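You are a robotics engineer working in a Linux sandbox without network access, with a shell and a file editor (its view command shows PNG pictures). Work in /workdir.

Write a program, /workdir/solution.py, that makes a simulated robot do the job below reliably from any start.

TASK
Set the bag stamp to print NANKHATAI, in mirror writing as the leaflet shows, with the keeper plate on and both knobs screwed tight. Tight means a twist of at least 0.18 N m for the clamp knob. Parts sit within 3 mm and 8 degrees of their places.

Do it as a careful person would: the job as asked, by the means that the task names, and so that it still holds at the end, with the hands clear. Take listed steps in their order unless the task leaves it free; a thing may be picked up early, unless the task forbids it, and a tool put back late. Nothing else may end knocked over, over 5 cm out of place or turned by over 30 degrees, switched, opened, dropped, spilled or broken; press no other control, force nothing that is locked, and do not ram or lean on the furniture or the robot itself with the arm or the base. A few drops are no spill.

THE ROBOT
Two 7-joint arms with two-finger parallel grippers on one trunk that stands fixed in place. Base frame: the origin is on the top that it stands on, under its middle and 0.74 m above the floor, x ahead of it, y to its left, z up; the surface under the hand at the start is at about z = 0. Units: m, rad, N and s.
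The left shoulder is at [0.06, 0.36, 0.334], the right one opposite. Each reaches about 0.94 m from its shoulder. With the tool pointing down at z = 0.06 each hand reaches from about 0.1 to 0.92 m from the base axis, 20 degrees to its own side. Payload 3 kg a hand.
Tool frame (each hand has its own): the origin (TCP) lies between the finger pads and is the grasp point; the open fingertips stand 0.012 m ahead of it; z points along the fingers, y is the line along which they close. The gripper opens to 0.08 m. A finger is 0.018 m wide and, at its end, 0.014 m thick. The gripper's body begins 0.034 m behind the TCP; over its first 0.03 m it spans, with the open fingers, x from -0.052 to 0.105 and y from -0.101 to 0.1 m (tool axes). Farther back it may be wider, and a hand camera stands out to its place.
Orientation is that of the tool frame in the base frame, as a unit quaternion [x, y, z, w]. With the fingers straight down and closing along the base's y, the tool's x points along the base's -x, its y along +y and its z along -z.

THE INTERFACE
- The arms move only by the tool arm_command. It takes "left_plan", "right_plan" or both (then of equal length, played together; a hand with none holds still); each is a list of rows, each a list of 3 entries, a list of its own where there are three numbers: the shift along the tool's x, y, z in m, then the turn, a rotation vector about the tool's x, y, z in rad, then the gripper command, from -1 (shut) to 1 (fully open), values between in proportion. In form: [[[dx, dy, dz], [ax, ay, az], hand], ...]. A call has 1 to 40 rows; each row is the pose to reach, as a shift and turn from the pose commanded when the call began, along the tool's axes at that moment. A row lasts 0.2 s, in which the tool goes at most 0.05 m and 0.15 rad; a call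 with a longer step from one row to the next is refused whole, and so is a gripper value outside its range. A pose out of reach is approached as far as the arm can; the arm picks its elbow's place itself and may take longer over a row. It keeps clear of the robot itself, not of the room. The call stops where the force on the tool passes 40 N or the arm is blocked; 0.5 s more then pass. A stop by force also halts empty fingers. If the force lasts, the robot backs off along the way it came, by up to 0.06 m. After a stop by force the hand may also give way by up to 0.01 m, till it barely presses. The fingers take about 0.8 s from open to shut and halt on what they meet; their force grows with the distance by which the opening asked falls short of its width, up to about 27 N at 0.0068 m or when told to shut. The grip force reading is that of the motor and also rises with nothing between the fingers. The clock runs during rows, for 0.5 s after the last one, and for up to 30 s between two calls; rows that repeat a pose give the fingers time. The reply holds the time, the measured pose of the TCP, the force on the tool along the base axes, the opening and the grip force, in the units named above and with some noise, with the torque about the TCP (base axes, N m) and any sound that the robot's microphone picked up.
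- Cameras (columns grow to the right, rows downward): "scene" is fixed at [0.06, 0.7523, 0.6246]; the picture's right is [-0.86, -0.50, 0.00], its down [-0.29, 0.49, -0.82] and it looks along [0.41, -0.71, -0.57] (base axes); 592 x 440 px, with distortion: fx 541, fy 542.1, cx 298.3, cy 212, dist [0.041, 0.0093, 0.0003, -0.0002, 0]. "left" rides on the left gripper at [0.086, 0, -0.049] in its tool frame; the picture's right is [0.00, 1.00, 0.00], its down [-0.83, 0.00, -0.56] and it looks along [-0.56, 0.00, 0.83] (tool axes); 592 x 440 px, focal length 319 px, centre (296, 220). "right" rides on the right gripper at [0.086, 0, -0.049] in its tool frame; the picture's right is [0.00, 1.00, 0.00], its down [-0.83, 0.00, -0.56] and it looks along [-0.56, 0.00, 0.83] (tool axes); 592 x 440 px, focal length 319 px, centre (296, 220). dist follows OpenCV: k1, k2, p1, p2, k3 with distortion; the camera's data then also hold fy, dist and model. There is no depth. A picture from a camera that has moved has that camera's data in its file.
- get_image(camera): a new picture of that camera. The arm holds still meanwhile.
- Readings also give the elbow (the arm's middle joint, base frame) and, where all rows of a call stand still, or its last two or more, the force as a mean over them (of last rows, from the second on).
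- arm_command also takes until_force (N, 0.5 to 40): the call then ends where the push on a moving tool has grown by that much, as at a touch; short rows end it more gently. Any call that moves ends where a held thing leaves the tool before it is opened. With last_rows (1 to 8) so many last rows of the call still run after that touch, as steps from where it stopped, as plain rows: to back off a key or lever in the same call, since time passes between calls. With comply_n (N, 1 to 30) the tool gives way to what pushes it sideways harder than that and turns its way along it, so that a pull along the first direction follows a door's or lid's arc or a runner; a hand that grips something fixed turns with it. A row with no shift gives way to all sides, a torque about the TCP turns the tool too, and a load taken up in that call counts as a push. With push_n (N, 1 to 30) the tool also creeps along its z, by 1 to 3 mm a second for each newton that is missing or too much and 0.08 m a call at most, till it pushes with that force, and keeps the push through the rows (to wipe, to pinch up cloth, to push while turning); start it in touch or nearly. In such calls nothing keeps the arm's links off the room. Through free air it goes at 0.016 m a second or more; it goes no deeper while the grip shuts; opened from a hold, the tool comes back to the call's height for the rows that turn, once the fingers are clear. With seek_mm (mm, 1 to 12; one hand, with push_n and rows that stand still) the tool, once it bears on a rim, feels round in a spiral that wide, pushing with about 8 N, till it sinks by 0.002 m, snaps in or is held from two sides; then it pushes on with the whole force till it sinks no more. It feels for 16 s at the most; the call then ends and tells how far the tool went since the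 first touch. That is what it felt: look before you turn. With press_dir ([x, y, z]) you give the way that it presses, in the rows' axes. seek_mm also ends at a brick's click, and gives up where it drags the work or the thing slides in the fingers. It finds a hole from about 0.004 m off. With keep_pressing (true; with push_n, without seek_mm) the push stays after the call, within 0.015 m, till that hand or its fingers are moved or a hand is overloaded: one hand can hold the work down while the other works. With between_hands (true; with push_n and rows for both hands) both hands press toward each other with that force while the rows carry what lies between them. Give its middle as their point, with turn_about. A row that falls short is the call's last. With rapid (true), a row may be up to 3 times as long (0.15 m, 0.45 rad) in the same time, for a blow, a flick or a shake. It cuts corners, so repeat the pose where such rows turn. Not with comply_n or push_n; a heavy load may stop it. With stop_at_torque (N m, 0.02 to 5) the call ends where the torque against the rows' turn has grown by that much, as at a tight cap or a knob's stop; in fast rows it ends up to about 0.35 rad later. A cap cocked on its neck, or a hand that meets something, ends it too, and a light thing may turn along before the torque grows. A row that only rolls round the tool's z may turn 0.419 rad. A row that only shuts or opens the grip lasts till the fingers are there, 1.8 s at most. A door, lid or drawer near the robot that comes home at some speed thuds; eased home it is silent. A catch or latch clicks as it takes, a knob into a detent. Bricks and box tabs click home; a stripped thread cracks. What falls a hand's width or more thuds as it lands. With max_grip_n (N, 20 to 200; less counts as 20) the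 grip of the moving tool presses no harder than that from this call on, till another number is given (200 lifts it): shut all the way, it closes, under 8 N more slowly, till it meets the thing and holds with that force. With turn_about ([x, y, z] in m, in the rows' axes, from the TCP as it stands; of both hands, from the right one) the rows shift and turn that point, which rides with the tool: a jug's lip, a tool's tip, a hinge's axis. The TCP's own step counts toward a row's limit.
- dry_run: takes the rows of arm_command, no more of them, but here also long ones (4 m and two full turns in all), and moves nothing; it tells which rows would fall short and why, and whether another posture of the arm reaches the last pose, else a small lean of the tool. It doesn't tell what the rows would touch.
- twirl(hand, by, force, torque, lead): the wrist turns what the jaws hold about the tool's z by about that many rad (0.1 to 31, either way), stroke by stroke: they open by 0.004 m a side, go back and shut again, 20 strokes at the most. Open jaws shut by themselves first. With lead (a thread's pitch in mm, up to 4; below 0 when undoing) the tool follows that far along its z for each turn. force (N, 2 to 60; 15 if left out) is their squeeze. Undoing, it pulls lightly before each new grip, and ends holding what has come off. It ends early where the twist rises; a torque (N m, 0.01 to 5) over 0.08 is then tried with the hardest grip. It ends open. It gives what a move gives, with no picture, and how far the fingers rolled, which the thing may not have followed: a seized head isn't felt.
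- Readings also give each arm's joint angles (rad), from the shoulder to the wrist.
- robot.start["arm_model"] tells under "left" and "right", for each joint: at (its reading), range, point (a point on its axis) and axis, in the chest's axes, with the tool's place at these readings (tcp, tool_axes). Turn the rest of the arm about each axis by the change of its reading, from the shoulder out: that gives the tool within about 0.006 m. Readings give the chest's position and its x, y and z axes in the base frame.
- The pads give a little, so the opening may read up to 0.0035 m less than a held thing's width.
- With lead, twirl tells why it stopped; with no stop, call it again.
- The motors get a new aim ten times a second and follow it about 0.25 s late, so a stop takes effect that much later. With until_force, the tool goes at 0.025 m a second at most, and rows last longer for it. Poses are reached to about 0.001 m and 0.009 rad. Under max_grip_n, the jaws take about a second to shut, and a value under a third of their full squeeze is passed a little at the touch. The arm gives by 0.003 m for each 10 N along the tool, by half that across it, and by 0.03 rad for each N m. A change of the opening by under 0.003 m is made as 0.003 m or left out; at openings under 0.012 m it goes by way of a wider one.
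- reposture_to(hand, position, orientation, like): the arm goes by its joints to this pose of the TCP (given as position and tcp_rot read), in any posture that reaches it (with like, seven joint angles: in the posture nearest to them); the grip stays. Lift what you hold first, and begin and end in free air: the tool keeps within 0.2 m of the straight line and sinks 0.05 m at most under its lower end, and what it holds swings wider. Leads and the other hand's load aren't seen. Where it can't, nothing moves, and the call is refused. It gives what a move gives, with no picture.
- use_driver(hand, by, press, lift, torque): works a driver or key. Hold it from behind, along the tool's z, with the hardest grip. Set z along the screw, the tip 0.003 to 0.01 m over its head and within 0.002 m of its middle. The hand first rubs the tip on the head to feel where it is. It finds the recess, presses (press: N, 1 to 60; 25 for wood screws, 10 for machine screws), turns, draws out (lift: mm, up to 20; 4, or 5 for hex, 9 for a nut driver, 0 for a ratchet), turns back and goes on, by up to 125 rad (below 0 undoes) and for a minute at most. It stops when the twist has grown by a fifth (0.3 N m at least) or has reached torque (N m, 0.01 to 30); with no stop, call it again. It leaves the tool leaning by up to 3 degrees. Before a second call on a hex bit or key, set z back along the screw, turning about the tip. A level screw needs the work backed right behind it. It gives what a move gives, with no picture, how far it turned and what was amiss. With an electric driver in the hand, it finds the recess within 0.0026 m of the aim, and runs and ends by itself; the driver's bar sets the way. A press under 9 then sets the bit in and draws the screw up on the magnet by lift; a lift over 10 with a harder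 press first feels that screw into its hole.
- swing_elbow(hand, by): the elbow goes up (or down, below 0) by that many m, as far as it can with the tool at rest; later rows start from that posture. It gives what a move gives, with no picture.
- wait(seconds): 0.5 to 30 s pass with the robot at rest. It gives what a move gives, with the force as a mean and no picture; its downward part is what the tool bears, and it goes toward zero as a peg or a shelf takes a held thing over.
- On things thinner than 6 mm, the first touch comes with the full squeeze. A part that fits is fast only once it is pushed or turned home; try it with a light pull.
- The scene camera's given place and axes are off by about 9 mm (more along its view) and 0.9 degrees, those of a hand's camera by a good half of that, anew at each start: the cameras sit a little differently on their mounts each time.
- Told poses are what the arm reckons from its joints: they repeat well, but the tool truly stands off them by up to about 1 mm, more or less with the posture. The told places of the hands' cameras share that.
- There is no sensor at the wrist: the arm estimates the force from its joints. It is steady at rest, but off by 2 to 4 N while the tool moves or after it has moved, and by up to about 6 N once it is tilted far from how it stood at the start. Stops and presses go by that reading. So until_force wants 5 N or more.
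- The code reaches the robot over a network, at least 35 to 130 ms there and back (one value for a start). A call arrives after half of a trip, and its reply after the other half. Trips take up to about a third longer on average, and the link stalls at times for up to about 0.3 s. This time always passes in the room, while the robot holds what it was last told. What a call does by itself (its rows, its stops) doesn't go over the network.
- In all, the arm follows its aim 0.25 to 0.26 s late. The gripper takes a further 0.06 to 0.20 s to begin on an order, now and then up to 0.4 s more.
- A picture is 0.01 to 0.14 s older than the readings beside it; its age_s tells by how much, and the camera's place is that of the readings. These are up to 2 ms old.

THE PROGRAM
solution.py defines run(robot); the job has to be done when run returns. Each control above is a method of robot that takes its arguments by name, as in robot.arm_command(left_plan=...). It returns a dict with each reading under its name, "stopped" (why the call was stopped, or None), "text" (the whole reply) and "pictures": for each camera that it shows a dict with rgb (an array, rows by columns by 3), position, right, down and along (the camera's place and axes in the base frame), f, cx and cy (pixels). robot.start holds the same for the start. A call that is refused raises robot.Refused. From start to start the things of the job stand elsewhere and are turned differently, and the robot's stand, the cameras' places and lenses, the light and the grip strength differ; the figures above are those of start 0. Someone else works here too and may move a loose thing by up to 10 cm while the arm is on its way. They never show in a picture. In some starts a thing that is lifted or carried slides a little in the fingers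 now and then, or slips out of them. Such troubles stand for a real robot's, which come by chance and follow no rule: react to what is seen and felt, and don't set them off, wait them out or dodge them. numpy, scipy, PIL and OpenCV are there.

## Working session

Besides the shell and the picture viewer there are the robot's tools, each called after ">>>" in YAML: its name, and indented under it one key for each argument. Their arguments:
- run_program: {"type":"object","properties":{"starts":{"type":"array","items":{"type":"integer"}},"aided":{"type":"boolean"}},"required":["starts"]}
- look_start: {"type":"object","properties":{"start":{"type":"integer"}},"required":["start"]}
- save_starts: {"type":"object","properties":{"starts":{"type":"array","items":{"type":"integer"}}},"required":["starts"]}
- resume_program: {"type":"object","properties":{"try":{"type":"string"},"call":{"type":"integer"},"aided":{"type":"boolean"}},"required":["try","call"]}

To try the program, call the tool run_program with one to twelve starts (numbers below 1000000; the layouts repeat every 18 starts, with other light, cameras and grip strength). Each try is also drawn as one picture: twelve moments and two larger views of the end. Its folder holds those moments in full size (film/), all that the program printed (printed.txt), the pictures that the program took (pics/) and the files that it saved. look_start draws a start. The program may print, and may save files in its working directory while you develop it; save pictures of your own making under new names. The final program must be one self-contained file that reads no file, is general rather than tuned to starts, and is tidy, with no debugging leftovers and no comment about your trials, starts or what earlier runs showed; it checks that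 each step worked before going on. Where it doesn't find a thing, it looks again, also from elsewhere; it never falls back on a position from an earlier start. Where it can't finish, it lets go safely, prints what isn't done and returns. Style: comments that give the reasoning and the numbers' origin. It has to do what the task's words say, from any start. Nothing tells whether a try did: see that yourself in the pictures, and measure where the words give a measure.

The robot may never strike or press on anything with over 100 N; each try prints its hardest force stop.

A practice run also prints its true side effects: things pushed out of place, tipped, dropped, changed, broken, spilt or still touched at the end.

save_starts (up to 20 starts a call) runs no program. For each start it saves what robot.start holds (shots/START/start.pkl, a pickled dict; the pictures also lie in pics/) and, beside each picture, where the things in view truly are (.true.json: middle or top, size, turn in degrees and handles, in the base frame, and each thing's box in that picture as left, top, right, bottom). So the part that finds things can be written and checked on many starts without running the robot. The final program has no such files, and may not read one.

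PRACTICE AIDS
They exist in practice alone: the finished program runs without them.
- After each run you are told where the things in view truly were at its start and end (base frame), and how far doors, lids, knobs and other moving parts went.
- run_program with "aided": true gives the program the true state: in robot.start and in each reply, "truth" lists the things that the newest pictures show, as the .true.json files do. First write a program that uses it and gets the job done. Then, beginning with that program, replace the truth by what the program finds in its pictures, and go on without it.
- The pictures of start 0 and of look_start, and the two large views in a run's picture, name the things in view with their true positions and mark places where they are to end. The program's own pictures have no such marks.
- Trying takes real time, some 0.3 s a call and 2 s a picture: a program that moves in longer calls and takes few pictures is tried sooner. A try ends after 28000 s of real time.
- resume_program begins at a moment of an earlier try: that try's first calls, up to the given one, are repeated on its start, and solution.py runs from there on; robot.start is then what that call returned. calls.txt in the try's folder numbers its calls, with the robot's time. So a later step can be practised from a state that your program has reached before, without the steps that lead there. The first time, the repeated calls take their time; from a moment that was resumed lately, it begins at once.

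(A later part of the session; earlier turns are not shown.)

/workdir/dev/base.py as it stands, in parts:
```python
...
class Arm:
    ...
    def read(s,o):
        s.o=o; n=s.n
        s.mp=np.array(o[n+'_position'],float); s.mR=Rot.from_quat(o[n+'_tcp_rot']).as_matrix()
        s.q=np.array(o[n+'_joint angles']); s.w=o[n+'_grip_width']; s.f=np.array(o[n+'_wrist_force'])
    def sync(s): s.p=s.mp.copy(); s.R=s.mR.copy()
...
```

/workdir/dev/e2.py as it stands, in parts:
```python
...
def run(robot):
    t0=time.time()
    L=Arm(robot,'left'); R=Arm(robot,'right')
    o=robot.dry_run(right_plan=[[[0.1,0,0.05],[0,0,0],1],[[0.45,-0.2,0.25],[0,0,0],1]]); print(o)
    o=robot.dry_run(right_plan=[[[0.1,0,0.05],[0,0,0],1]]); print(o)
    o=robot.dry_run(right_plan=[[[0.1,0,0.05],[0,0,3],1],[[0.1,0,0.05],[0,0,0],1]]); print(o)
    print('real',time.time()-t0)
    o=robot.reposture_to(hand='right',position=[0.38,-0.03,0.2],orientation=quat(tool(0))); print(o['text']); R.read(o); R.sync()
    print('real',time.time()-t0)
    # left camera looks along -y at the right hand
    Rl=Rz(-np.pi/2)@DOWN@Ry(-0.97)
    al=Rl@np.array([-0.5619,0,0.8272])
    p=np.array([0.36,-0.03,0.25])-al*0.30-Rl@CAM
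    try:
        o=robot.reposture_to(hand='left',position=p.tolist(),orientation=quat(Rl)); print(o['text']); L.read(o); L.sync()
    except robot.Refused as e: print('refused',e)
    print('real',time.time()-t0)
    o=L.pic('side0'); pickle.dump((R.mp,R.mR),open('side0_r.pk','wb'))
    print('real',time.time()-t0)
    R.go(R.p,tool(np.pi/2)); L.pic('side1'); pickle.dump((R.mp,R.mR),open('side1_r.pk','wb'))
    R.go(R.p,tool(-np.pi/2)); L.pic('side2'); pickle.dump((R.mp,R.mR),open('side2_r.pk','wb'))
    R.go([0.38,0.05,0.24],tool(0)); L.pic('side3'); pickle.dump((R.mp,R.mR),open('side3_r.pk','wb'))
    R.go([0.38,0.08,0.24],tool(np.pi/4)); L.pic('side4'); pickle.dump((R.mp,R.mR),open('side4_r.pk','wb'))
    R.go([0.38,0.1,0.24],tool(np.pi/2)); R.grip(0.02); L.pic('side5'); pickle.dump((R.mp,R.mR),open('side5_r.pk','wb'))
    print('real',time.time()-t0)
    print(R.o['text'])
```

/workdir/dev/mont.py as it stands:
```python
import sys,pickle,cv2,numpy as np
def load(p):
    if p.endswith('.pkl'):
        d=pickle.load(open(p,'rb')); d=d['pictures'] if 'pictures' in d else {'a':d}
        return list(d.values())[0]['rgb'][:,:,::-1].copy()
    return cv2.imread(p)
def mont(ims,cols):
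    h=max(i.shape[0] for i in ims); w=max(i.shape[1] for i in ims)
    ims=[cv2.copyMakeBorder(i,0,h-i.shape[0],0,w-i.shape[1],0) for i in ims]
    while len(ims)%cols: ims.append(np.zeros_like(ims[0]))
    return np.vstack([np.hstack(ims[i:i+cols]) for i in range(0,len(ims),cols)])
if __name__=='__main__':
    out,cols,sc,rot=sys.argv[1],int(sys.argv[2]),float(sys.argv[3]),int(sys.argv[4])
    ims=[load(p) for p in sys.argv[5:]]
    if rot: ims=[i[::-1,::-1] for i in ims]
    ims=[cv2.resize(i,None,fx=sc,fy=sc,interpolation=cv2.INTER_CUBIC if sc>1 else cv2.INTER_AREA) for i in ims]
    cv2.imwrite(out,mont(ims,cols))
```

View /workdir/v/a.png

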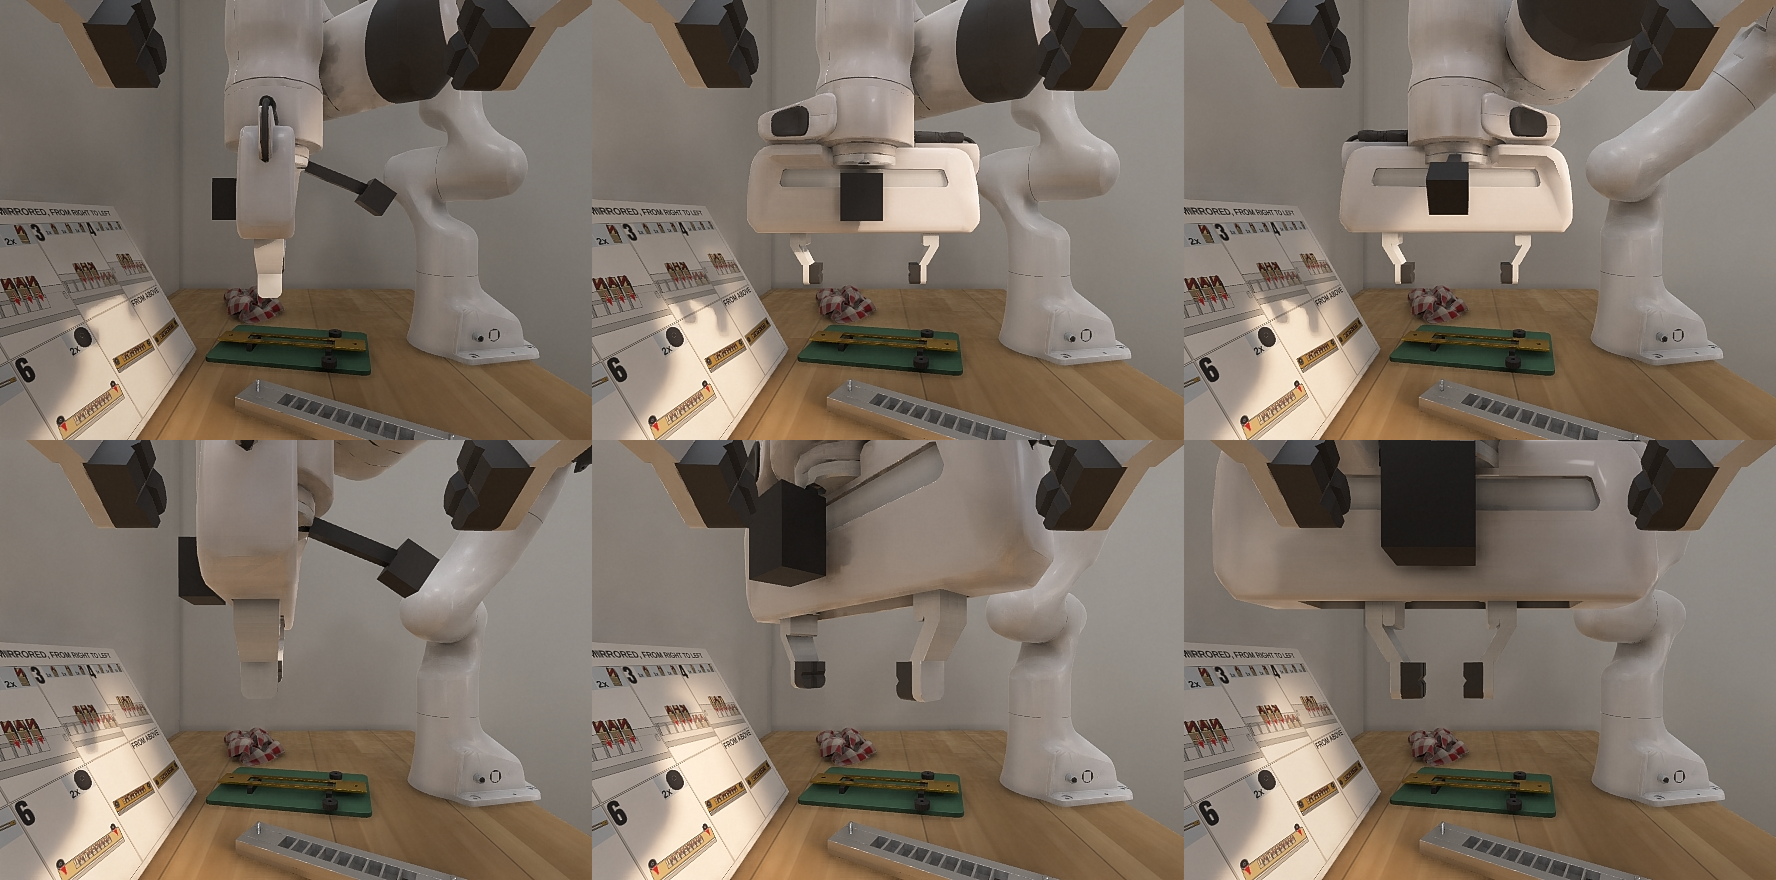

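```bash
cd /workdir; python3 - <<'EOF'
import sys; sys.path.insert(0,'dev')
from mont import *
R='runs/002_start0/'
def c(n,x0,y0,x1,y1,s,g=1.2): 
    im=load(R+n+'.pkl')[::-1,::-1][y0:y1,x0:x1]
    im=np.clip(im.astype(float)*g,0,255).astype(np.uint8)
    return cv2.resize(im,None,fx=s,fy=s,interpolation=cv2.INTER_CUBIC)
ims=[c('hold1',240,290,390,420,5),c('hold3',0,170,187,300,4),c('let1',210,130,397,300,4),c('let1',440,130,592,400,2.7)]
cv2.imwrite('v/a.png',mont(ims,2))
EOF
```

```text
(no output)
```

View /workdir/v/a.png

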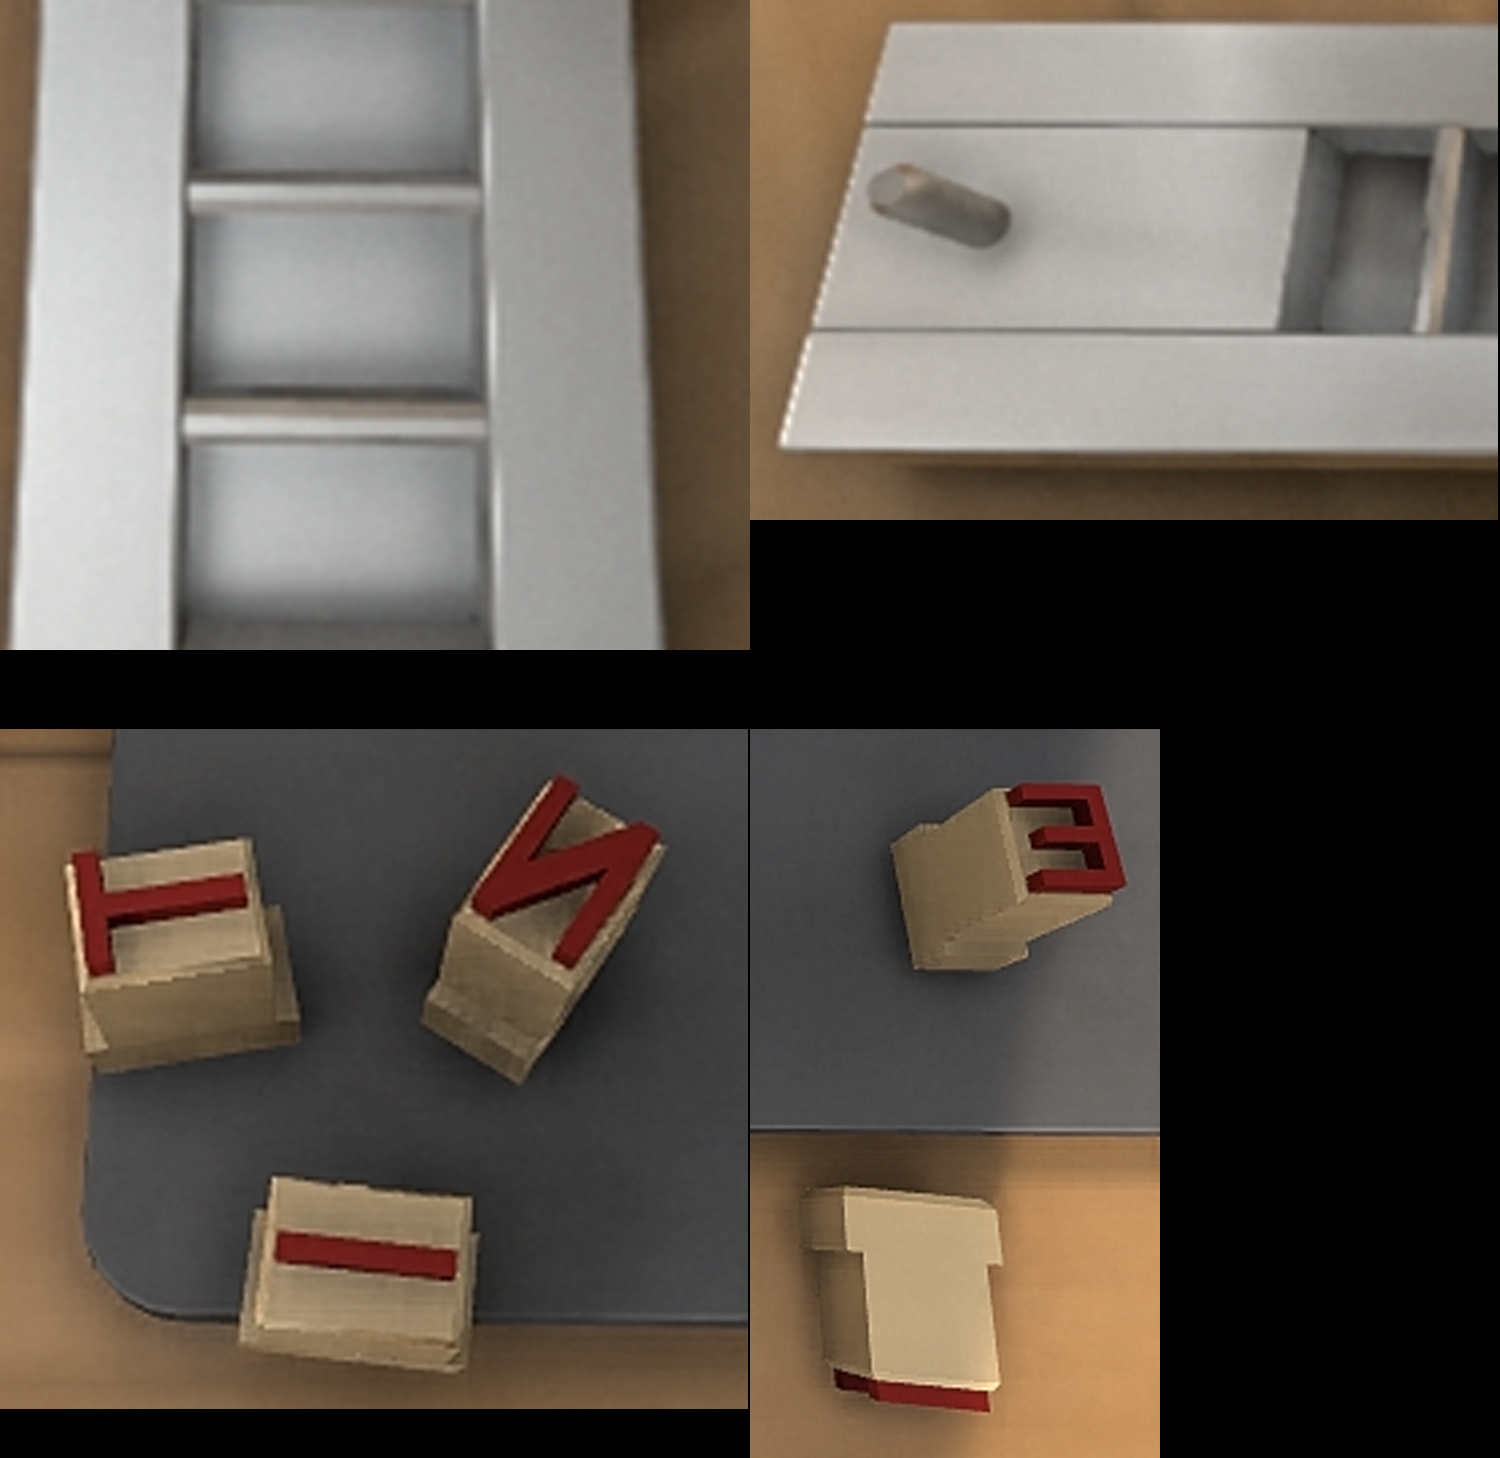

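```bash
cd /workdir && cat > dev/p1_motion.py <<'EOF'
import itertools
from dataclasses import dataclass, field

import cv2
import numpy as np
from scipy import ndimage
from scipy.spatial.transform import Rotation

MM = 1e-3
DEG = np.pi / 180


class Trouble(Exception):
    """A step did not work out; the caller looks again and retries, or gives up."""


# ----------------------------------------------------------------------------------------------
# Poses and boxes
# ----------------------------------------------------------------------------------------------

def rot(axis, angle):
    """Rotation matrices about the x (0), y (1) or z (2) axis, for one angle or an array."""
    angle = np.asarray(angle, float)
    i, j = (axis + 1) % 3, (axis + 2) % 3
    R = np.zeros(angle.shape + (3, 3))
    R[..., axis, axis] = 1
    R[..., i, i] = R[..., j, j] = np.cos(angle)
    R[..., j, i] = np.sin(angle)
    R[..., i, j] = -R[..., j, i]
    return R


def pose(p=(0, 0, 0), R=np.eye(3)):
    """4 x 4 poses from positions and rotation matrices."""
    p, R = np.asarray(p, float), np.asarray(R, float)
    T = np.zeros(np.broadcast_shapes(p.shape[:-1], R.shape[:-2]) + (4, 4))
    T[..., :3, :3], T[..., :3, 3], T[..., 3, 3] = R, p, 1
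    return T


def shift(x=0.0, y=0.0, z=0.0):
    return pose((x, y, z))


def spin(axis, angle):
    return pose(R=rot(axis, angle))


def flat(x, y, z, yaw):
    return pose((x, y, z), rot(2, yaw))


def twist(v):
    """The pose for six numbers: a shift and a rotation vector."""
    return pose(v[:3], cv2.Rodrigues(np.asarray(v[3:6], float))[0])


def rotvec(R):
    return Rotation.from_matrix(R[..., :3, :3]).as_rotvec()


def inv(T):
    return np.linalg.inv(T)


def carry(T, points):
    """Points given in the frame T, in the frame that T is given in."""
    return np.asarray(points, float) @ T[:3, :3].T + T[:3, 3]


def norm(v):
    return np.linalg.norm(v, axis=-1)


def apart(A, B):
    """Distance and angle between two poses."""
    return norm(A[:3, 3] - B[:3, 3]), norm(rotvec(inv(A) @ B))


def yaw_of(T):
    return np.arctan2(T[1, 0], T[0, 0])


def wrap(angle):
    return (angle + np.pi) % (2 * np.pi) - np.pi


DOWN = spin(1, np.pi)  # the tool with its fingers straight down, its camera nearest the robot


@dataclass
class Boxes:
    """A set of oriented boxes: the poses of their middles and their half sizes."""
    T: np.ndarray
    half: np.ndarray

    @staticmethod
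    def mm(*spans):
        """Boxes from (x0, x1, y0, y1, z0, z1) in millimetres."""
        s = np.array(spans, float).reshape(-1, 3, 2) * MM
        return Boxes(pose(s.mean(2)), np.abs(s[..., 1] - s[..., 0]) / 2)

    def at(self, T):
        """The boxes carried to one pose, or copies of them at each of several."""
        moved = np.reshape(T, (-1, 1, 4, 4)) @ self.T
        return Boxes(moved.reshape(-1, 4, 4), np.tile(self.half, (len(moved), 1)))

    def __add__(self, other):
        return Boxes(np.concatenate([self.T, other.T]), np.concatenate([self.half, other.half]))

    def local(self, points):
        """Points in the axes of every box: (points, boxes, 3)."""
        R, c = self.T[:, :3, :3], self.T[:, :3, 3]
        return np.tensordot(points, R, ([-1], [1])) - np.einsum("bi,bij->bj", c, R)

    def distance(self, points):
        """From each point to the nearest box; below zero inside one."""
        d = np.abs(self.local(points)) - self.half
        return (norm(np.maximum(d, 0)) + np.minimum(d.max(-1), 0)).min(-1, initial=1.0)

    def gaps(self, other, enough=0.03):
        """From each box to the nearest of the others, by separating axes, up to `enough`."""
        out = np.full(len(self.T), enough)
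        beyond = np.maximum(np.abs(other.local(self.T[:, :3, 3])) - other.half, 0)
        i, j = np.nonzero(norm(beyond) < norm(self.half)[:, None] + enough)
        A, B = self.T[i, :3, :3].swapaxes(1, 2), other.T[j, :3, :3].swapaxes(1, 2)
        crossed = np.cross(A[:, :, None], B[:, None]).reshape(-1, 9, 3)
        axes = np.concatenate([A, B, crossed / np.maximum(norm(crossed), 1e-6)[..., None]], 1)
        reach = (np.abs(axes @ A.swapaxes(1, 2)) @ self.half[i, :, None]
                 + np.abs(axes @ B.swapaxes(1, 2)) @ other.half[j, :, None])
        gap = (np.abs(axes @ (self.T[i, :3, 3:] - other.T[j, :3, 3:])) - reach)[..., 0]
        np.minimum.at(out, i, np.where(norm(axes) > 0.5, gap, -1).max(1, initial=-1))
        return out

    def hide(self, eye, points):
        """Which points have a box between them and the eye."""
        a, b = self.local(eye[None]), self.local(points)
        d = np.where(np.abs(b - a) < 1e-9, 1e-9, b - a)
        t0, t1 = (-self.half - a) / d, (self.half - a) / d
        enter, leave = np.minimum(t0, t1).max(-1), np.maximum(t0, t1).min(-1)
        return ((enter < leave) & (leave > 0) & (enter < 1)).any(1)


NOTHING = Boxes(np.zeros((0, 4, 4)), np.zeros((0, 3)))
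TABLE = Boxes.mm((-500, 1500, -1500, 1500, -200, 0))


# ----------------------------------------------------------------------------------------------
# The arms
# ----------------------------------------------------------------------------------------------

# The hand in tool axes: the spans that the robot's description gives, split into palm, rear box,
# camera stalk and camera as one hand's camera shows the other hand.
PALM = (Boxes.mm((-22, 22, -102, 102, -64, -34), (-32, 32, -104, 104, -150, -64),
                 (-52, -20, -19, 19, -85, -46), (30, 95, -7, 7, -100, -66))
        + Boxes.mm((-15, 15, -15, 15, -15, 15)).at(shift(0.1, 0, -0.067) @ spin(1, -34 * DEG)))

# Links, from arm_model: shoulder to elbow, elbow to wrist and wrist to TCP, each in its own axes.
UPPER_ARM, FOREARM, WRIST = np.array([[0.0825, 0, 0.316], [-0.0825, 0, 0.384], [-0.088, 0, 0.207]])

# Balls that cover the links: the joint whose frame carries each, its middle and radius in mm.
BALLS = np.array([
    (0, -10, 0, -290, 85), (0, 0, 0, -200, 65), (0, 0, 0, -120, 68), (1, 0, -65, 0, 68),
    (1, 0, 65, 0, 68), (2, 0, 0, 100, 72), (2, 0, 0, 190, 66), (3, 45, 30, 270, 66),
    (4, 0, 52, 0, 62), (4, 0, -52, 0, 62), (4, -82, 0, 90, 66), (4, -82, 0, 170, 62),
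    (5, 0, 60, -150, 48), (5, 0, 85, -80, 42), (5, 0, 75, 0, 58), (5, 0, 0, 0, 58),
    (7, 0, 0, -225, 58), (7, 0, 0, -175, 52), (7, 0, 0, -130, 50)], float)
FIRST_FREE_BALL = 6   # the ones before it belong to the column, which stands on the table
HAND_BALLS = np.array([(0, y, z, 38) for y in (-75, -25, 25, 75) for z in (-60, -110)]
                      + [(100, 0, -67, 26), (-35, 0, -65, 26), (0, 0, -10, 35)], float) * MM


def fingers(opening):
    """The two fingers: a tip 18 mm wide and 15 mm thick, and a stem that bends outward."""
    h = opening / 2 / MM
    return Boxes.mm(*[(-x, x, s * (h + y0), s * (h + y1), z0, z1) for s in (-1, 1)
                      for x, y0, y1, z0, z1 in ((9, 0, 15, -10, 12), (10, 5, 21, -17, -10),
                                                (11, 10, 27, -34, -17))])


class Chain:
    """One arm's kinematics. Its joints turn about z, y, z, y, z, y, z; the left one's z are reversed."""

    def __init__(self, model, chest):
        self.shoulder = np.add(chest, model["point"][0])
        side = np.sign(model["axis"][0][2])
        self.sign = np.array([side, 1, side, 1, side, 1, side])
        self.low, self.high = np.array(model["range"]).T

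    def frames(self, q):
        """The frames of the column and of the seven links, the last at the TCP: (8, ..., 4, 4)."""
        u = np.asarray(q) * self.sign
        out = [pose(self.shoulder, rot(2, np.zeros(u.shape[:-1])))]
        for k in range(7):
            link = {3: UPPER_ARM, 4: FOREARM, 6: WRIST}.get(k, (0, 0, 0))
            out.append(out[-1] @ pose(link, rot(2 - k % 2, u[..., k])))
        return np.array(out)

    def tool(self, q):
        return self.frames(q)[7]

    def balls(self, q):
        """Middles and radii of the balls round the links, then of those round the hand."""
        F = self.frames(np.reshape(q, (-1, 7)))
        joint = np.r_[BALLS[:, 0].astype(int), [7] * len(HAND_BALLS)]
        ball = np.vstack([BALLS[:, 1:] * MM, HAND_BALLS])
        middles = np.einsum("bnij,bj->nbi", F[joint, :, :3, :3], ball[:, :3])
        return middles + F[joint, :, :3, 3].swapaxes(0, 1), ball[:, 3]

    def solve(self, T, count=150):
        """All postures that reach T: the last joint is stepped through, the rest follow from it."""
        u7 = np.linspace(self.low[6], self.high[6], count) * self.sign[6]
        R6 = T[:3, :3] @ rot(2, -u7)
        wrist = T[:3, 3] - R6 @ WRIST - self.shoulder
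        bend = np.arctan2(UPPER_ARM[0], UPPER_ARM[2]) - np.arctan2(FOREARM[0], FOREARM[2])
        a, b = norm(UPPER_ARM), norm(FOREARM)
        out = []
        with np.errstate(invalid="ignore", divide="ignore"):
            u4 = bend + np.arccos((norm(wrist) ** 2 - a * a - b * b) / (2 * a * b))
            seen4 = rot(1, -u4) @ UPPER_ARM + FOREARM       # the wrist in the forearm's axes
            seen6 = np.einsum("nji,nj->ni", R6, wrist)      # and in those of the sixth link
            first = np.arcsin(-seen6[:, 1] / seen4[:, 0])
            for u5 in (first, wrap(np.pi - first)):
                u6 = (np.arctan2(seen4[:, 0] * np.cos(u5), seen4[:, 2])
                      - np.arctan2(seen6[:, 0], seen6[:, 2]))
                R3 = R6 @ rot(1, -u6) @ rot(2, -u5) @ rot(1, -u4)
                for s in (1, -1):
                    out.append(np.stack([np.arctan2(s * R3[:, 1, 2], s * R3[:, 0, 2]),
                                         s * np.arccos(R3[:, 2, 2]),
                                         np.arctan2(s * R3[:, 2, 1], -s * R3[:, 2, 0]),
                                         u4, u5, wrap(u6), u7], 1))
            q = np.vstack(out) * self.sign
            return q[self.slack(q) > 0.04]

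    def slack(self, q):
        """How far the tightest joint is from its end, in rad."""
        return np.minimum(q - self.low, self.high - q).min(-1)


class Arm:
    """Plans and makes one arm's moves. `scene` gives what stands in the way."""

    def __init__(self, robot, name, scene):
        self.robot, self.name, self.scene = robot, name, scene
        self.chain = Chain(robot.start["arm_model"][name], robot.start["chest position"])
        self.other = None
        self.opening = 0.08     # as commanded
        self.load = NOTHING     # what the hand holds, in tool axes
        self.read(robot.start)
        self.aim = self.T       # as commanded: rows count from here

    def read(self, reply):
        get = lambda key: np.array(reply[f"{self.name}_{key}"], float)
        self.T = pose(get("position"), Rotation.from_quat(get("tcp_rot")).as_matrix())
        self.q, self.force = get("joint angles"), get("wrist_force")
        self.width = float(get("grip_width"))
        return reply

    # Planning

    def hand_gap(self, poses, opening, obstacles):
        """The least room round the hand at each pose."""
        hand = PALM + fingers(opening)
        return hand.at(poses).gaps(obstacles).reshape(-1, len(hand.T)).min(1)

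    def link_gap(self, q, obstacles, other_q=None):
        """The least room between the links and the obstacles, the other arm and the own column."""
        middles, radii = self.chain.balls(q)
        free = slice(FIRST_FREE_BALL, len(BALLS))
        room = (obstacles.distance(middles[:, free]) - radii[free]).min(1)
        theirs, _ = self.other.chain.balls(self.other.q if other_q is None else other_q)
        between = norm(middles[:, FIRST_FREE_BALL:, None] - theirs[0]) - radii
        room = np.minimum(room, (between - radii[FIRST_FREE_BALL:, None]).min((1, 2)) - 0.01)
        wrist, column = slice(12, None), slice(0, FIRST_FREE_BALL + 1)
        own = norm(middles[:, wrist, None] - middles[:, None, column]) - radii[column]
        return np.minimum(room, (own - radii[wrist, None]).min((1, 2)))

    def postures(self, poses, obstacles, other_q=None):
        """Postures for the first pose from which the others follow without a jump, with costs.

        The cost grows near a joint's end, near the stretched arm, near things and with the elbow
        low; the sum is taken at the worst of the poses.
        """
        start = track = cost = None
        for T in poses:
            q = self.chain.solve(T)
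            if track is not None and len(q):
                jump = np.abs(track[:, None] - q).max(2)
                distance, angle = apart(last, T)
                keep = jump.min(1) < 0.2 + 6 * distance + 1.5 * angle
                start, cost, q = start[keep], cost[keep], q[jump.argmin(1)][keep]
            if not len(q):
                return np.zeros((0, 7)), np.zeros(0)
            room = self.link_gap(q, obstacles, other_q)
            here = (8 * np.maximum(0.35 - self.chain.slack(q), 0) + 3 * np.maximum(1.0 - q[:, 3], 0)
                    + 60 * np.maximum(0.035 - room, 0) + 0.25 * np.abs(q[:, [2, 4]]).sum(1)
                    + 4 * np.maximum(0.5 - self.chain.frames(q)[4, :, 2, 3], 0))
            if track is None:
                start, cost = q, here
            keep = room > 0.003
            start, track, cost, last = start[keep], q[keep], np.maximum(cost, here)[keep], T
        return start, cost

    def ranked(self, poses, obstacles, other_q=None, near=None):
        """The same postures, best first, counting also the way to them from `near`."""
        q, cost = self.postures(poses, obstacles, other_q)
        way = np.abs(q - (self.q if near is None else near))
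        cost = cost + 0.25 * way[:, :6].sum(1) + 0.1 * way[:, 6]
        order = np.argsort(cost)
        return q[order], cost[order]

    def path_room(self, q, obstacles):
        """Room at each posture of a path, for links, hand and load."""
        poses = self.chain.tool(q)
        room = np.minimum(self.link_gap(q, obstacles) + 0.01,
                          self.hand_gap(poses, max(self.opening, self.width), obstacles))
        if len(self.load.T):
            gaps = self.load.at(poses).gaps(obstacles)
            room = np.minimum(room, gaps.reshape(len(q), -1).min(1))
        return room

    def route(self, goal, obstacles):
        """Postures to pass on the way to the goal, joined by straight moves of the joints."""
        ends = np.array([self.q, goal])
        end_room, end_points = self.path_room(ends, obstacles), self.chain.tool(ends)[:, :3, 3]

        def free(a, b):
            # 20 mm of room are asked on the way, less only where an end itself has less.
            q = np.linspace(a, b, int(np.abs(b - a).max() / 0.03) + 2)
            away = norm(self.chain.tool(q)[:, None, :3, 3] - end_points)
            asked = np.minimum((end_room - 0.002 + 0.15 * away).min(1), 0.02)
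            return (self.path_room(q, obstacles) >= asked).all()

        def raised(q, by):
            found = self.chain.solve(shift(z=by) @ self.chain.tool(q))
            return found[np.abs(found - q).max(1).argmin()] if len(found) else q

        if free(self.q, goal):
            return [goal]
        for by in (0.04, 0.09, 0.16):
            a, b = raised(self.q, by), raised(goal, by)
            for path in ([a, goal], [b, goal], [a, b, goal]):
                if all(free(*leg) for leg in zip([self.q] + path, path)):
                    return path
        # Failing that, two trees of random postures grow from the ends until they meet.
        random = np.random.default_rng(0)
        trees = [[[end]] + [[end, up] for up in (raised(end, 0.05), raised(end, 0.12))
                            if free(end, up)] for end in ends]
        for attempt in range(300):
            mine, theirs = trees[attempt % 2], trees[1 - attempt % 2]
            wish = random.uniform(0, 1) * (goal - self.q) + self.q + random.normal(0, 0.6, 7)
            wish = np.clip(wish, self.chain.low + 0.1, self.chain.high - 0.1)
            branch = min(mine, key=lambda path: norm(path[-1] - wish))
            wish = branch[-1] + (wish - branch[-1]) * min(1, 1.0 / norm(wish - branch[-1]))
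            if not free(branch[-1], wish):
                continue
            mine.append(branch + [wish])
            meets = min(theirs, key=lambda path: norm(path[-1] - wish))
            if free(wish, meets[-1]):
                path = (mine[-1] + meets[::-1])[::-1 if attempt % 2 else 1]
                short = [path[0]]
                while len(path) > 1:
                    k = next((k for k in range(len(path) - 1, 1, -1) if free(path[0], path[k])), 1)
                    path = path[k:]
                    short.append(path[0])
                return short[1:]
        return None

    # Moving

    def reposture(self, q):
        """Goes straight in the joints, in legs that stay within what reposture_to allows."""
        points = self.chain.tool(np.linspace(self.q, q, 13))[:, :3, 3]
        strays = norm(points - np.linspace(points[0], points[-1], 13)).max()
        if strays > 0.12 or points[:, 2].min() < points[[0, -1], 2].min() - 0.03:
            self.reposture((self.q + q) / 2)
            return self.reposture(q)
        T = self.chain.tool(q)
        try:
            reply = self.read(self.robot.reposture_to(
                hand=self.name, position=T[:3, 3].tolist(), like=q.tolist(),
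                orientation=Rotation.from_matrix(T[:3, :3]).as_quat().tolist()))
        except self.robot.Refused as refusal:
            raise Trouble(f"the {self.name} arm can't take a posture: {refusal}")
        if not self.arrive(T) or reply["stopped"]:
            raise Trouble(f"the {self.name} arm was stopped on its way: {reply['stopped']}")

    def arrive(self, T):
        """Notes the commanded pose: T if the tool got there, else where the tool stands."""
        distance, angle = apart(self.T, T)
        there = distance < 0.003 and angle < 0.03
        self.aim = T if there else self.T
        return there

    def go(self, poses, obstacles=None):
        """Travels to the first pose, in a posture that also suits the others."""
        obstacles = self.scene.obstacles() if obstacles is None else obstacles
        found, _ = self.ranked(poses, obstacles)
        problem = Trouble(f"the {self.name} arm finds no way to {poses[0][:3, 3].round(3)}")
        for _ in range(3):
            if not len(found):
                break
            path = self.route(found[0], obstacles)
            try:
                for q in path or []:
                    self.reposture(q)
                if path and (len(poses) == 1 or self.reaches(poses[1:])):
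                    return
            except Trouble as trouble:
                problem = trouble
            found = found[np.abs(found - found[0]).max(1) > 0.4]
        raise problem

    def rows(self, poses):
        hand = float(np.clip(self.opening / 0.04 - 1, -1, 1))
        steps = inv(self.aim) @ np.array(poses)
        return [[S[:3, 3].tolist(), rotvec(S).tolist(), hand] for S in steps]

    def reaches(self, poses):
        """Whether the robot itself finds these poses in reach from where the arm stands."""
        reply = self.robot.dry_run(**{f"{self.name}_plan": self.rows(poses)})
        return "fall short" not in reply["text"]

    def move(self, *targets, step=0.025, rest=0, **options):
        """Moves the tool in straight lines. Returns why the call was stopped, or None."""
        poses = [self.aim]
        for T in targets:
            A, (distance, angle) = poses[-1], apart(poses[-1], T)
            count = max(1, int(np.ceil(max(distance / step, angle / 0.12))))
            turn = rotvec(inv(A) @ T)
            poses += [shift(*(T - A)[:3, 3] * k) @ A @ twist(np.r_[0, 0, 0, turn * k])
                      for k in np.arange(1, count + 1) / count]
        poses = poses[1:] + poses[-1:] * rest
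        for first in range(0, len(poses), 40):
            part = poses[first:first + 40]
            reply = self.read(self.robot.arm_command(**{f"{self.name}_plan": self.rows(part)},
                                                     **options))
            if reply["stopped"]:
                self.aim = self.T
                return reply["stopped"]
            if not self.arrive(part[-1]):
                return "fell short"
        return None

    def glide(self, *targets, **options):
        """A move through free air, which nothing should stop."""
        stopped = self.move(*targets, **options)
        if stopped:
            raise Trouble(f"the {self.name} arm stopped: {stopped}")

    def grip(self, opening, **options):
        """Sets the fingers and returns the width they come to."""
        self.opening = opening
        self.move(self.aim, **options)
        return self.width
EOF
python3 - <<'EOF'
exec(open('/workdir/dev/p1_motion.py').read())
import pickle,time
for s in range(0,18,3):
    d=pickle.load(open(f'/workdir/shots/{s}/start.pkl','rb'))
    for n in ('left','right'):
        c=Chain(d['arm_model'][n],d['chest position'])
        q=np.array(d['arm_model'][n]['at'])
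        T=c.tool(q)
        t=time.time(); sol=c.solve(T); t=time.time()-t
        print(s,n,c.shoulder.round(4),((T[:3,3]-d[n+'_position'])*1e3).round(1),rotvec(inv(DOWN)@T).round(4),len(sol),np.abs(c.tool(sol)-T).max().round(9),np.abs(sol-q).max(1).min().round(3),round(t,4), (c.frames(q)[4,:3,3]-d[n+'_elbow']).round(4))
EOF
```

```text
0 left [0.0601 0.36   0.3339] [ 0.3  0.  -0. ] [ 0.0003 -0.0001 -0.0008] 88 0.0 0.461 0.0008 [0.     0.0001 0.0001]
0 right [ 0.0601 -0.36    0.3339] [-0.1 -0.2 -0.1] [-0.0002 -0.0001  0.0003] 80 0.0 0.036 0.0005 [ 0.0004 -0.0003 -0.0001]
3 left [0.0599 0.3601 0.3341] [0.1 0.  0.3] [-0.0007 -0.0002  0.0021] 82 0.0 0.157 0.0006 [ 0.0001  0.0001 -0.0001]
3 right [ 0.0599 -0.3599  0.3341] [-0.1  0.   0.1] [-0.0003 -0.0005 -0.0002] 89 0.0 0.171 0.0004 [-0.0006  0.0001  0.0005]
6 left [0.06   0.3601 0.3339] [-0.1  0.1 -0.2] [-0.0001  0.0004 -0.0006] 91 0.0 0.093 0.0007 [0.0001 0.0003 0.0004]
6 right [ 0.06   -0.3599  0.3339] [-0.2  0.1 -0.1] [-0.     -0.0001  0.0003] 72 0.0 0.127 0.0004 [-0.     -0.0003  0.    ]
9 left [0.0601 0.36   0.3341] [ 0.3 -0.2  0.2] [-0.0024 -0.0019  0.0048] 92 0.0 0.003 0.0006 [-0.0003  0.0002  0.    ]
9 right [ 0.0601 -0.36    0.3341] [ 0.1 -0.   0.1] [ 0.     -0.0003 -0.0006] 59 0.0 0.034 0.0004 [-0.0003  0.0002  0.0005]
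12 left [0.0601 0.3602 0.334 ] [ 0.3  0.2 -0. ] [-0.     -0.0002 -0.0006] 82 0.0 0.219 0.0005 [ 0.0001 -0.0001 -0.0002]
12 right [ 0.0601 -0.3598  0.334 ] [-0.1  0.2 -0. ] [-0.0003 -0.0001 -0.0001] 90 0.0 0.134 0.0004 [0.0004 0.0006 0.0004]
15 left [0.0602 0.3599 0.3341] [ 0.3 -0.   0.3] [ 0.0001 -0.0002 -0.0004] 89 0.0 0.022 0.0005 [0.0006 0.0002 0.0002]
15 right [ 0.0602 -0.3601  0.3341] [ 0.4 -0.1  0.1] [ 0.0007 -0.0001 -0.0001] 78 0.0 0.113 0.0004 [0.0005 0.0002 0.0002]
```

```bash
cd /workdir && python3 - <<'EOF'
s=open('dev/p1_motion.py').read()
old=s[s.index("        start = track = cost = None\n"):s.index("    def ranked(")]
new='''        start = q = self.chain.solve(poses[0])
        cost = np.zeros(len(q))
        for k, T in enumerate(poses):
            if k and len(q):
                q, followed = self.chain.follow(q, poses[k - 1], T)
                start, q, cost = start[followed], q[followed], cost[followed]
            if not len(q):
                break
            room = self.link_gap(q, obstacles, other_q)
            here = (8 * np.maximum(0.35 - self.chain.slack(q), 0) + 3 * np.maximum(1.0 - q[:, 3], 0)
                    + 60 * np.maximum(0.035 - room, 0) + 0.25 * np.abs(q[:, [2, 4]]).sum(1)
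                    + 4 * np.maximum(0.5 - self.chain.frames(q)[4, :, 2, 3], 0))
            keep = room > 0.003
            start, q, cost = start[keep], q[keep], np.maximum(cost, here)[keep]
        return start, cost

'''
s=s.replace(old,new)
s=s.replace('''    def slack(self, q):''','''    def follow(self, q, A, B):
        """Takes postures from pose A to B by the least joint motion; tells which ones get there."""
        distance, angle = apart(A, B)
        count = int(max(distance / 0.04, angle / 0.3)) + 1
        for k in np.r_[np.arange(1, count + 1) / count, 1, 1]:
            F, T = self.frames(q), between(A, B, k)
            axes = np.stack([F[j + 1, :, :3, 2 - j % 2] * self.sign[j] for j in range(7)], 2)
            arms = (F[7, :, :3, 3] - F[1:, :, :3, 3]).transpose(1, 2, 0)
            arms[:, :, 5] = F[7, :, :3, 3] - F[5, :, :3, 3]
            J = np.concatenate([np.cross(axes, arms, axis=1), axes], 1)
            error = np.c_[T[:3, 3] - F[7, :, :3, 3], rotvec(T @ inv(F[7]))]
            Jt = J.swapaxes(1, 2)
            q = q + (Jt @ np.linalg.solve(J @ Jt + 1e-4 * np.eye(6), error[..., None]))[..., 0]
        return q, (norm(error) < 0.003) & (self.slack(q) > 0.02)

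    def slack(self, q):''')
s=s.replace("            arms[:, :, 5] = F[7, :, :3, 3] - F[5, :, :3, 3]\n","")
s=s.replace('''def yaw_of(T):''','''def between(A, B, part):
    """The pose that part of the way from A to B."""
    return shift(*(B - A)[:3, 3] * part) @ A @ twist(np.r_[0, 0, 0, rotvec(inv(A) @ B) * part])


def yaw_of(T):''')
s=s.replace('''            turn = rotvec(inv(A) @ T)
            poses += [shift(*(T - A)[:3, 3] * k) @ A @ twist(np.r_[0, 0, 0, turn * k])
                      for k in np.arange(1, count + 1) / count]
''','''            poses += [between(A, T, k / count) for k in range(1, count + 1)]
''')
s=s.replace("        between = norm(middles","        across = norm(middles").replace("(between - radii[FIRST","(across - radii[FIRST")
open('dev/p1_motion.py','w').write(s)
EOF
cat > dev/e3.py <<'EOF'
import pickle, time
MOUNT = pose((0.086, 0, -0.049), np.array([[0, 1, 0], [-0.8272, 0, -0.5619], [-0.5619, 0, 0.8272]]).T)
def look_pose(target, distance, yaw, tilt):
    R = spin(2, yaw) @ DOWN @ spin(1, 34.19 * DEG - tilt)
    return shift(*(np.array(target) - carry(R @ MOUNT, [0, 0, distance]))) @ R
class Sc:
    def __init__(s, st):
        s.t={}
        s.b=TABLE
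        for t in st['truth']:
            if t['name']=='stamp leaflet':
                T=flat(t['centre'][0],t['centre'][1],0,(t['yaw']+90)*DEG)@shift(-0.0965)@spin(1,27*DEG)
                s.b=s.b+Boxes.mm((0,20,-210,210,0,297)).at(T)
        s.b=s.b+Boxes.mm((150,520,-600,600,0,42),(760,900,-1000,1000,0,1000))
    def obstacles(s): return s.b
def run(robot):
    log=open('log.txt','w')
    def P(*a): print(*a,file=log,flush=True)
    st=robot.start; sc=Sc(st)
    L=Arm(robot,'left',sc); R=Arm(robot,'right',sc); L.other=R; R.other=L
    pics=[]
    def pic(a,label):
        o=robot.get_image(camera=a.name); p=dict(o['pictures'][a.name]); rgb=p.pop('rgb')
        p.update(label=label,arm=a.name,width=a.width,q=a.q,T=a.T,aim=a.aim,truth=o['truth'],png=cv2.imencode('.png',rgb)[1])
        pics.append(p)
    def view(a,label,target,dist,yaws,tilt):
        t0=time.process_time()
        best=[]
        for y in yaws:
            T=look_pose(target,dist,y,tilt)
            if a.hand_gap(T,0.08,sc.b)[0]<0.004: continue
            q,c=a.ranked([T],sc.b)
            if len(q): best.append((c[0],y))
        if not best: P('no view',label); return
        T=look_pose(target,dist,min(best)[1],tilt)
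        try:
            a.go([T]); e0=(a.T-T)[:3,3]*1e3
            pic(a,label)
            P(a.name,label,'cost %.2f yaw %.2f'%min(best),'err',e0.round(2),'q',a.q.round(2),'cpu %.2f'%(time.process_time()-t0))
        except Trouble as e: P('trouble',label,e)
    def park(a):
        s=1 if a is L else -1
        a.go([shift(0.36,0.56*s,0.42)@spin(2,0.5*s)@DOWN]); P('park',a.q.round(2))
    for a in (L,R): a.glide(shift(z=0.38-a.T[2,3])@a.aim,step=0.045)
    park(L)
    for y in (-0.42,-0.22,-0.02): view(R,'survey',(0.36,y,0),0.335,[0],10*DEG)
    tr={}
    for t in st['truth']+[t for p in pics for t in p['truth']]: tr[(t['name'],tuple(t['centre']))]=t
    get=lambda n:[t for t in tr.values() if n in t['name']]
    h=get('holder')[0]; hy=h['yaw']*DEG
    def calib(a):
        for k,(dy,tilt,d) in enumerate([(0,5,0.2),(90,30,0.19),(180,15,0.2),(270,10,0.17),(45,34,0.22),(225,20,0.2)]):
            view(a,'calib',h['centre'],d,[hy+dy*DEG],tilt*DEG)
    calib(R)
    allyaw=np.arange(-180,180,30)*DEG
    pl=get('keeper plate')[0]
    view(R,'plate',pl['centre'],0.2,[pl['yaw']*DEG+k*np.pi/2 for k in (1,3)],5*DEG)
    view(R,'plate',pl['centre'],0.15,[pl['yaw']*DEG+k*np.pi for k in (0,1)],34*DEG)
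    for k in get('knob'): view(R,'knob',k['centre'],0.14,allyaw,20*DEG)
    park(R)
    for y in (0.18,0.42): view(L,'survey',(0.36,y,0),0.335,[0],10*DEG)
    for t in [t for p in pics for t in p['truth']]: tr[(t['name'],tuple(t['centre']))]=t
    b=get('letter board')[0]['centre']
    for dx,dy in ((0.07,0.08),(-0.06,0.08),(-0.06,-0.08),(0.07,-0.08)): view(L,'board',(b[0]+dx,b[1]+dy,0.01),0.22,allyaw,5*DEG)
    for k in get('block'): view(L,'block',k['centre'],0.15,allyaw,(5 if k['tilt']<10 else 25)*DEG)
    calib(L)
    park(L)
    pickle.dump(pics,open('pics.pkl','wb'))
    print('done',len(pics))
EOF
cat dev/p1_motion.py dev/e3.py > solution.py
```

```text
(no output)
```

>>> run_program:
  starts: [0]
  aided: true

```text
start 0: the program ran to its end; ended at 121 s after 84 calls; force stops 0; side effects: none; picture: runs/004_start0/film.png
truly, at the start (base frame, m): stamp holder middle [0.305, -0.105, 0.017], turned 152.0 degrees; letter n block middle [0.2, 0.206, 0.007], turned 52.0 degrees; letter a block middle [0.486, 0.326, 0.011], turned -71.0 degrees; letter n block middle [0.267, 0.27, 0.024], turned -124.0 degrees; letter k block middle [0.22, 0.095, 0.016], turned -93.0 degrees; letter h block middle [0.261, 0.116, 0.024], turned -32.0 degrees; letter a block middle [0.322, 0.355, 0.011], turned -164.0 degrees; letter t block middle [0.264, 0.31, 0.024], turned 10.0 degrees; letter a block middle [0.394, 0.063, 0.011], turned -174.0 degrees; letter i block middle [0.229, 0.291, 0.024], turned 174.0 degrees; keeper plate middle [0.363, -0.321, 0.022], turned -11.0 degrees; clamp knob middle [0.302, -0.248, 0.014], turned -153.0 degrees; clamp knob middle [0.275, -0.372, 0.014], turned -4.0 degrees; stamp leaflet middle [0.629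, -0.112, 0.133], turned -89.0 degrees; letter l block middle [0.406, 0.236, 0.024], turned -91.0 degrees; keeper board middle [0.359, -0.34, 0.01], turned -101.0 degrees
truly, at the end (base frame, m): stamp holder middle [0.305, -0.105, 0.017], turned 152.0 degrees; letter n block middle [0.2, 0.206, 0.007], turned 52.0 degrees; letter a block middle [0.486, 0.326, 0.011], turned -71.0 degrees; letter n block middle [0.267, 0.27, 0.024], turned -124.0 degrees; letter k block middle [0.22, 0.095, 0.016], turned -93.0 degrees; letter h block middle [0.261, 0.116, 0.024], turned -32.0 degrees; letter a block middle [0.322, 0.355, 0.011], turned -164.0 degrees; letter t block middle [0.264, 0.31, 0.024], turned 10.0 degrees; letter a block middle [0.394, 0.063, 0.011], turned -174.0 degrees; letter i block middle [0.229, 0.291, 0.024], turned 174.0 degrees; keeper plate middle [0.363, -0.321, 0.022], turned -11.0 degrees; clamp knob middle [0.302, -0.248, 0.014], turned -153.0 degrees; clamp knob middle [0.275, -0.372, 0.014], turned -4.0 degrees; red towel middle [0.47, -0.584, 0.021], its own corners [[0.528, -0.678, 0.004], [0.454, -0.611, 0.001], [0.38, -0.579, 0.005], [0.515, -0.52, 0.007]], 20% lying open
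done 36
```

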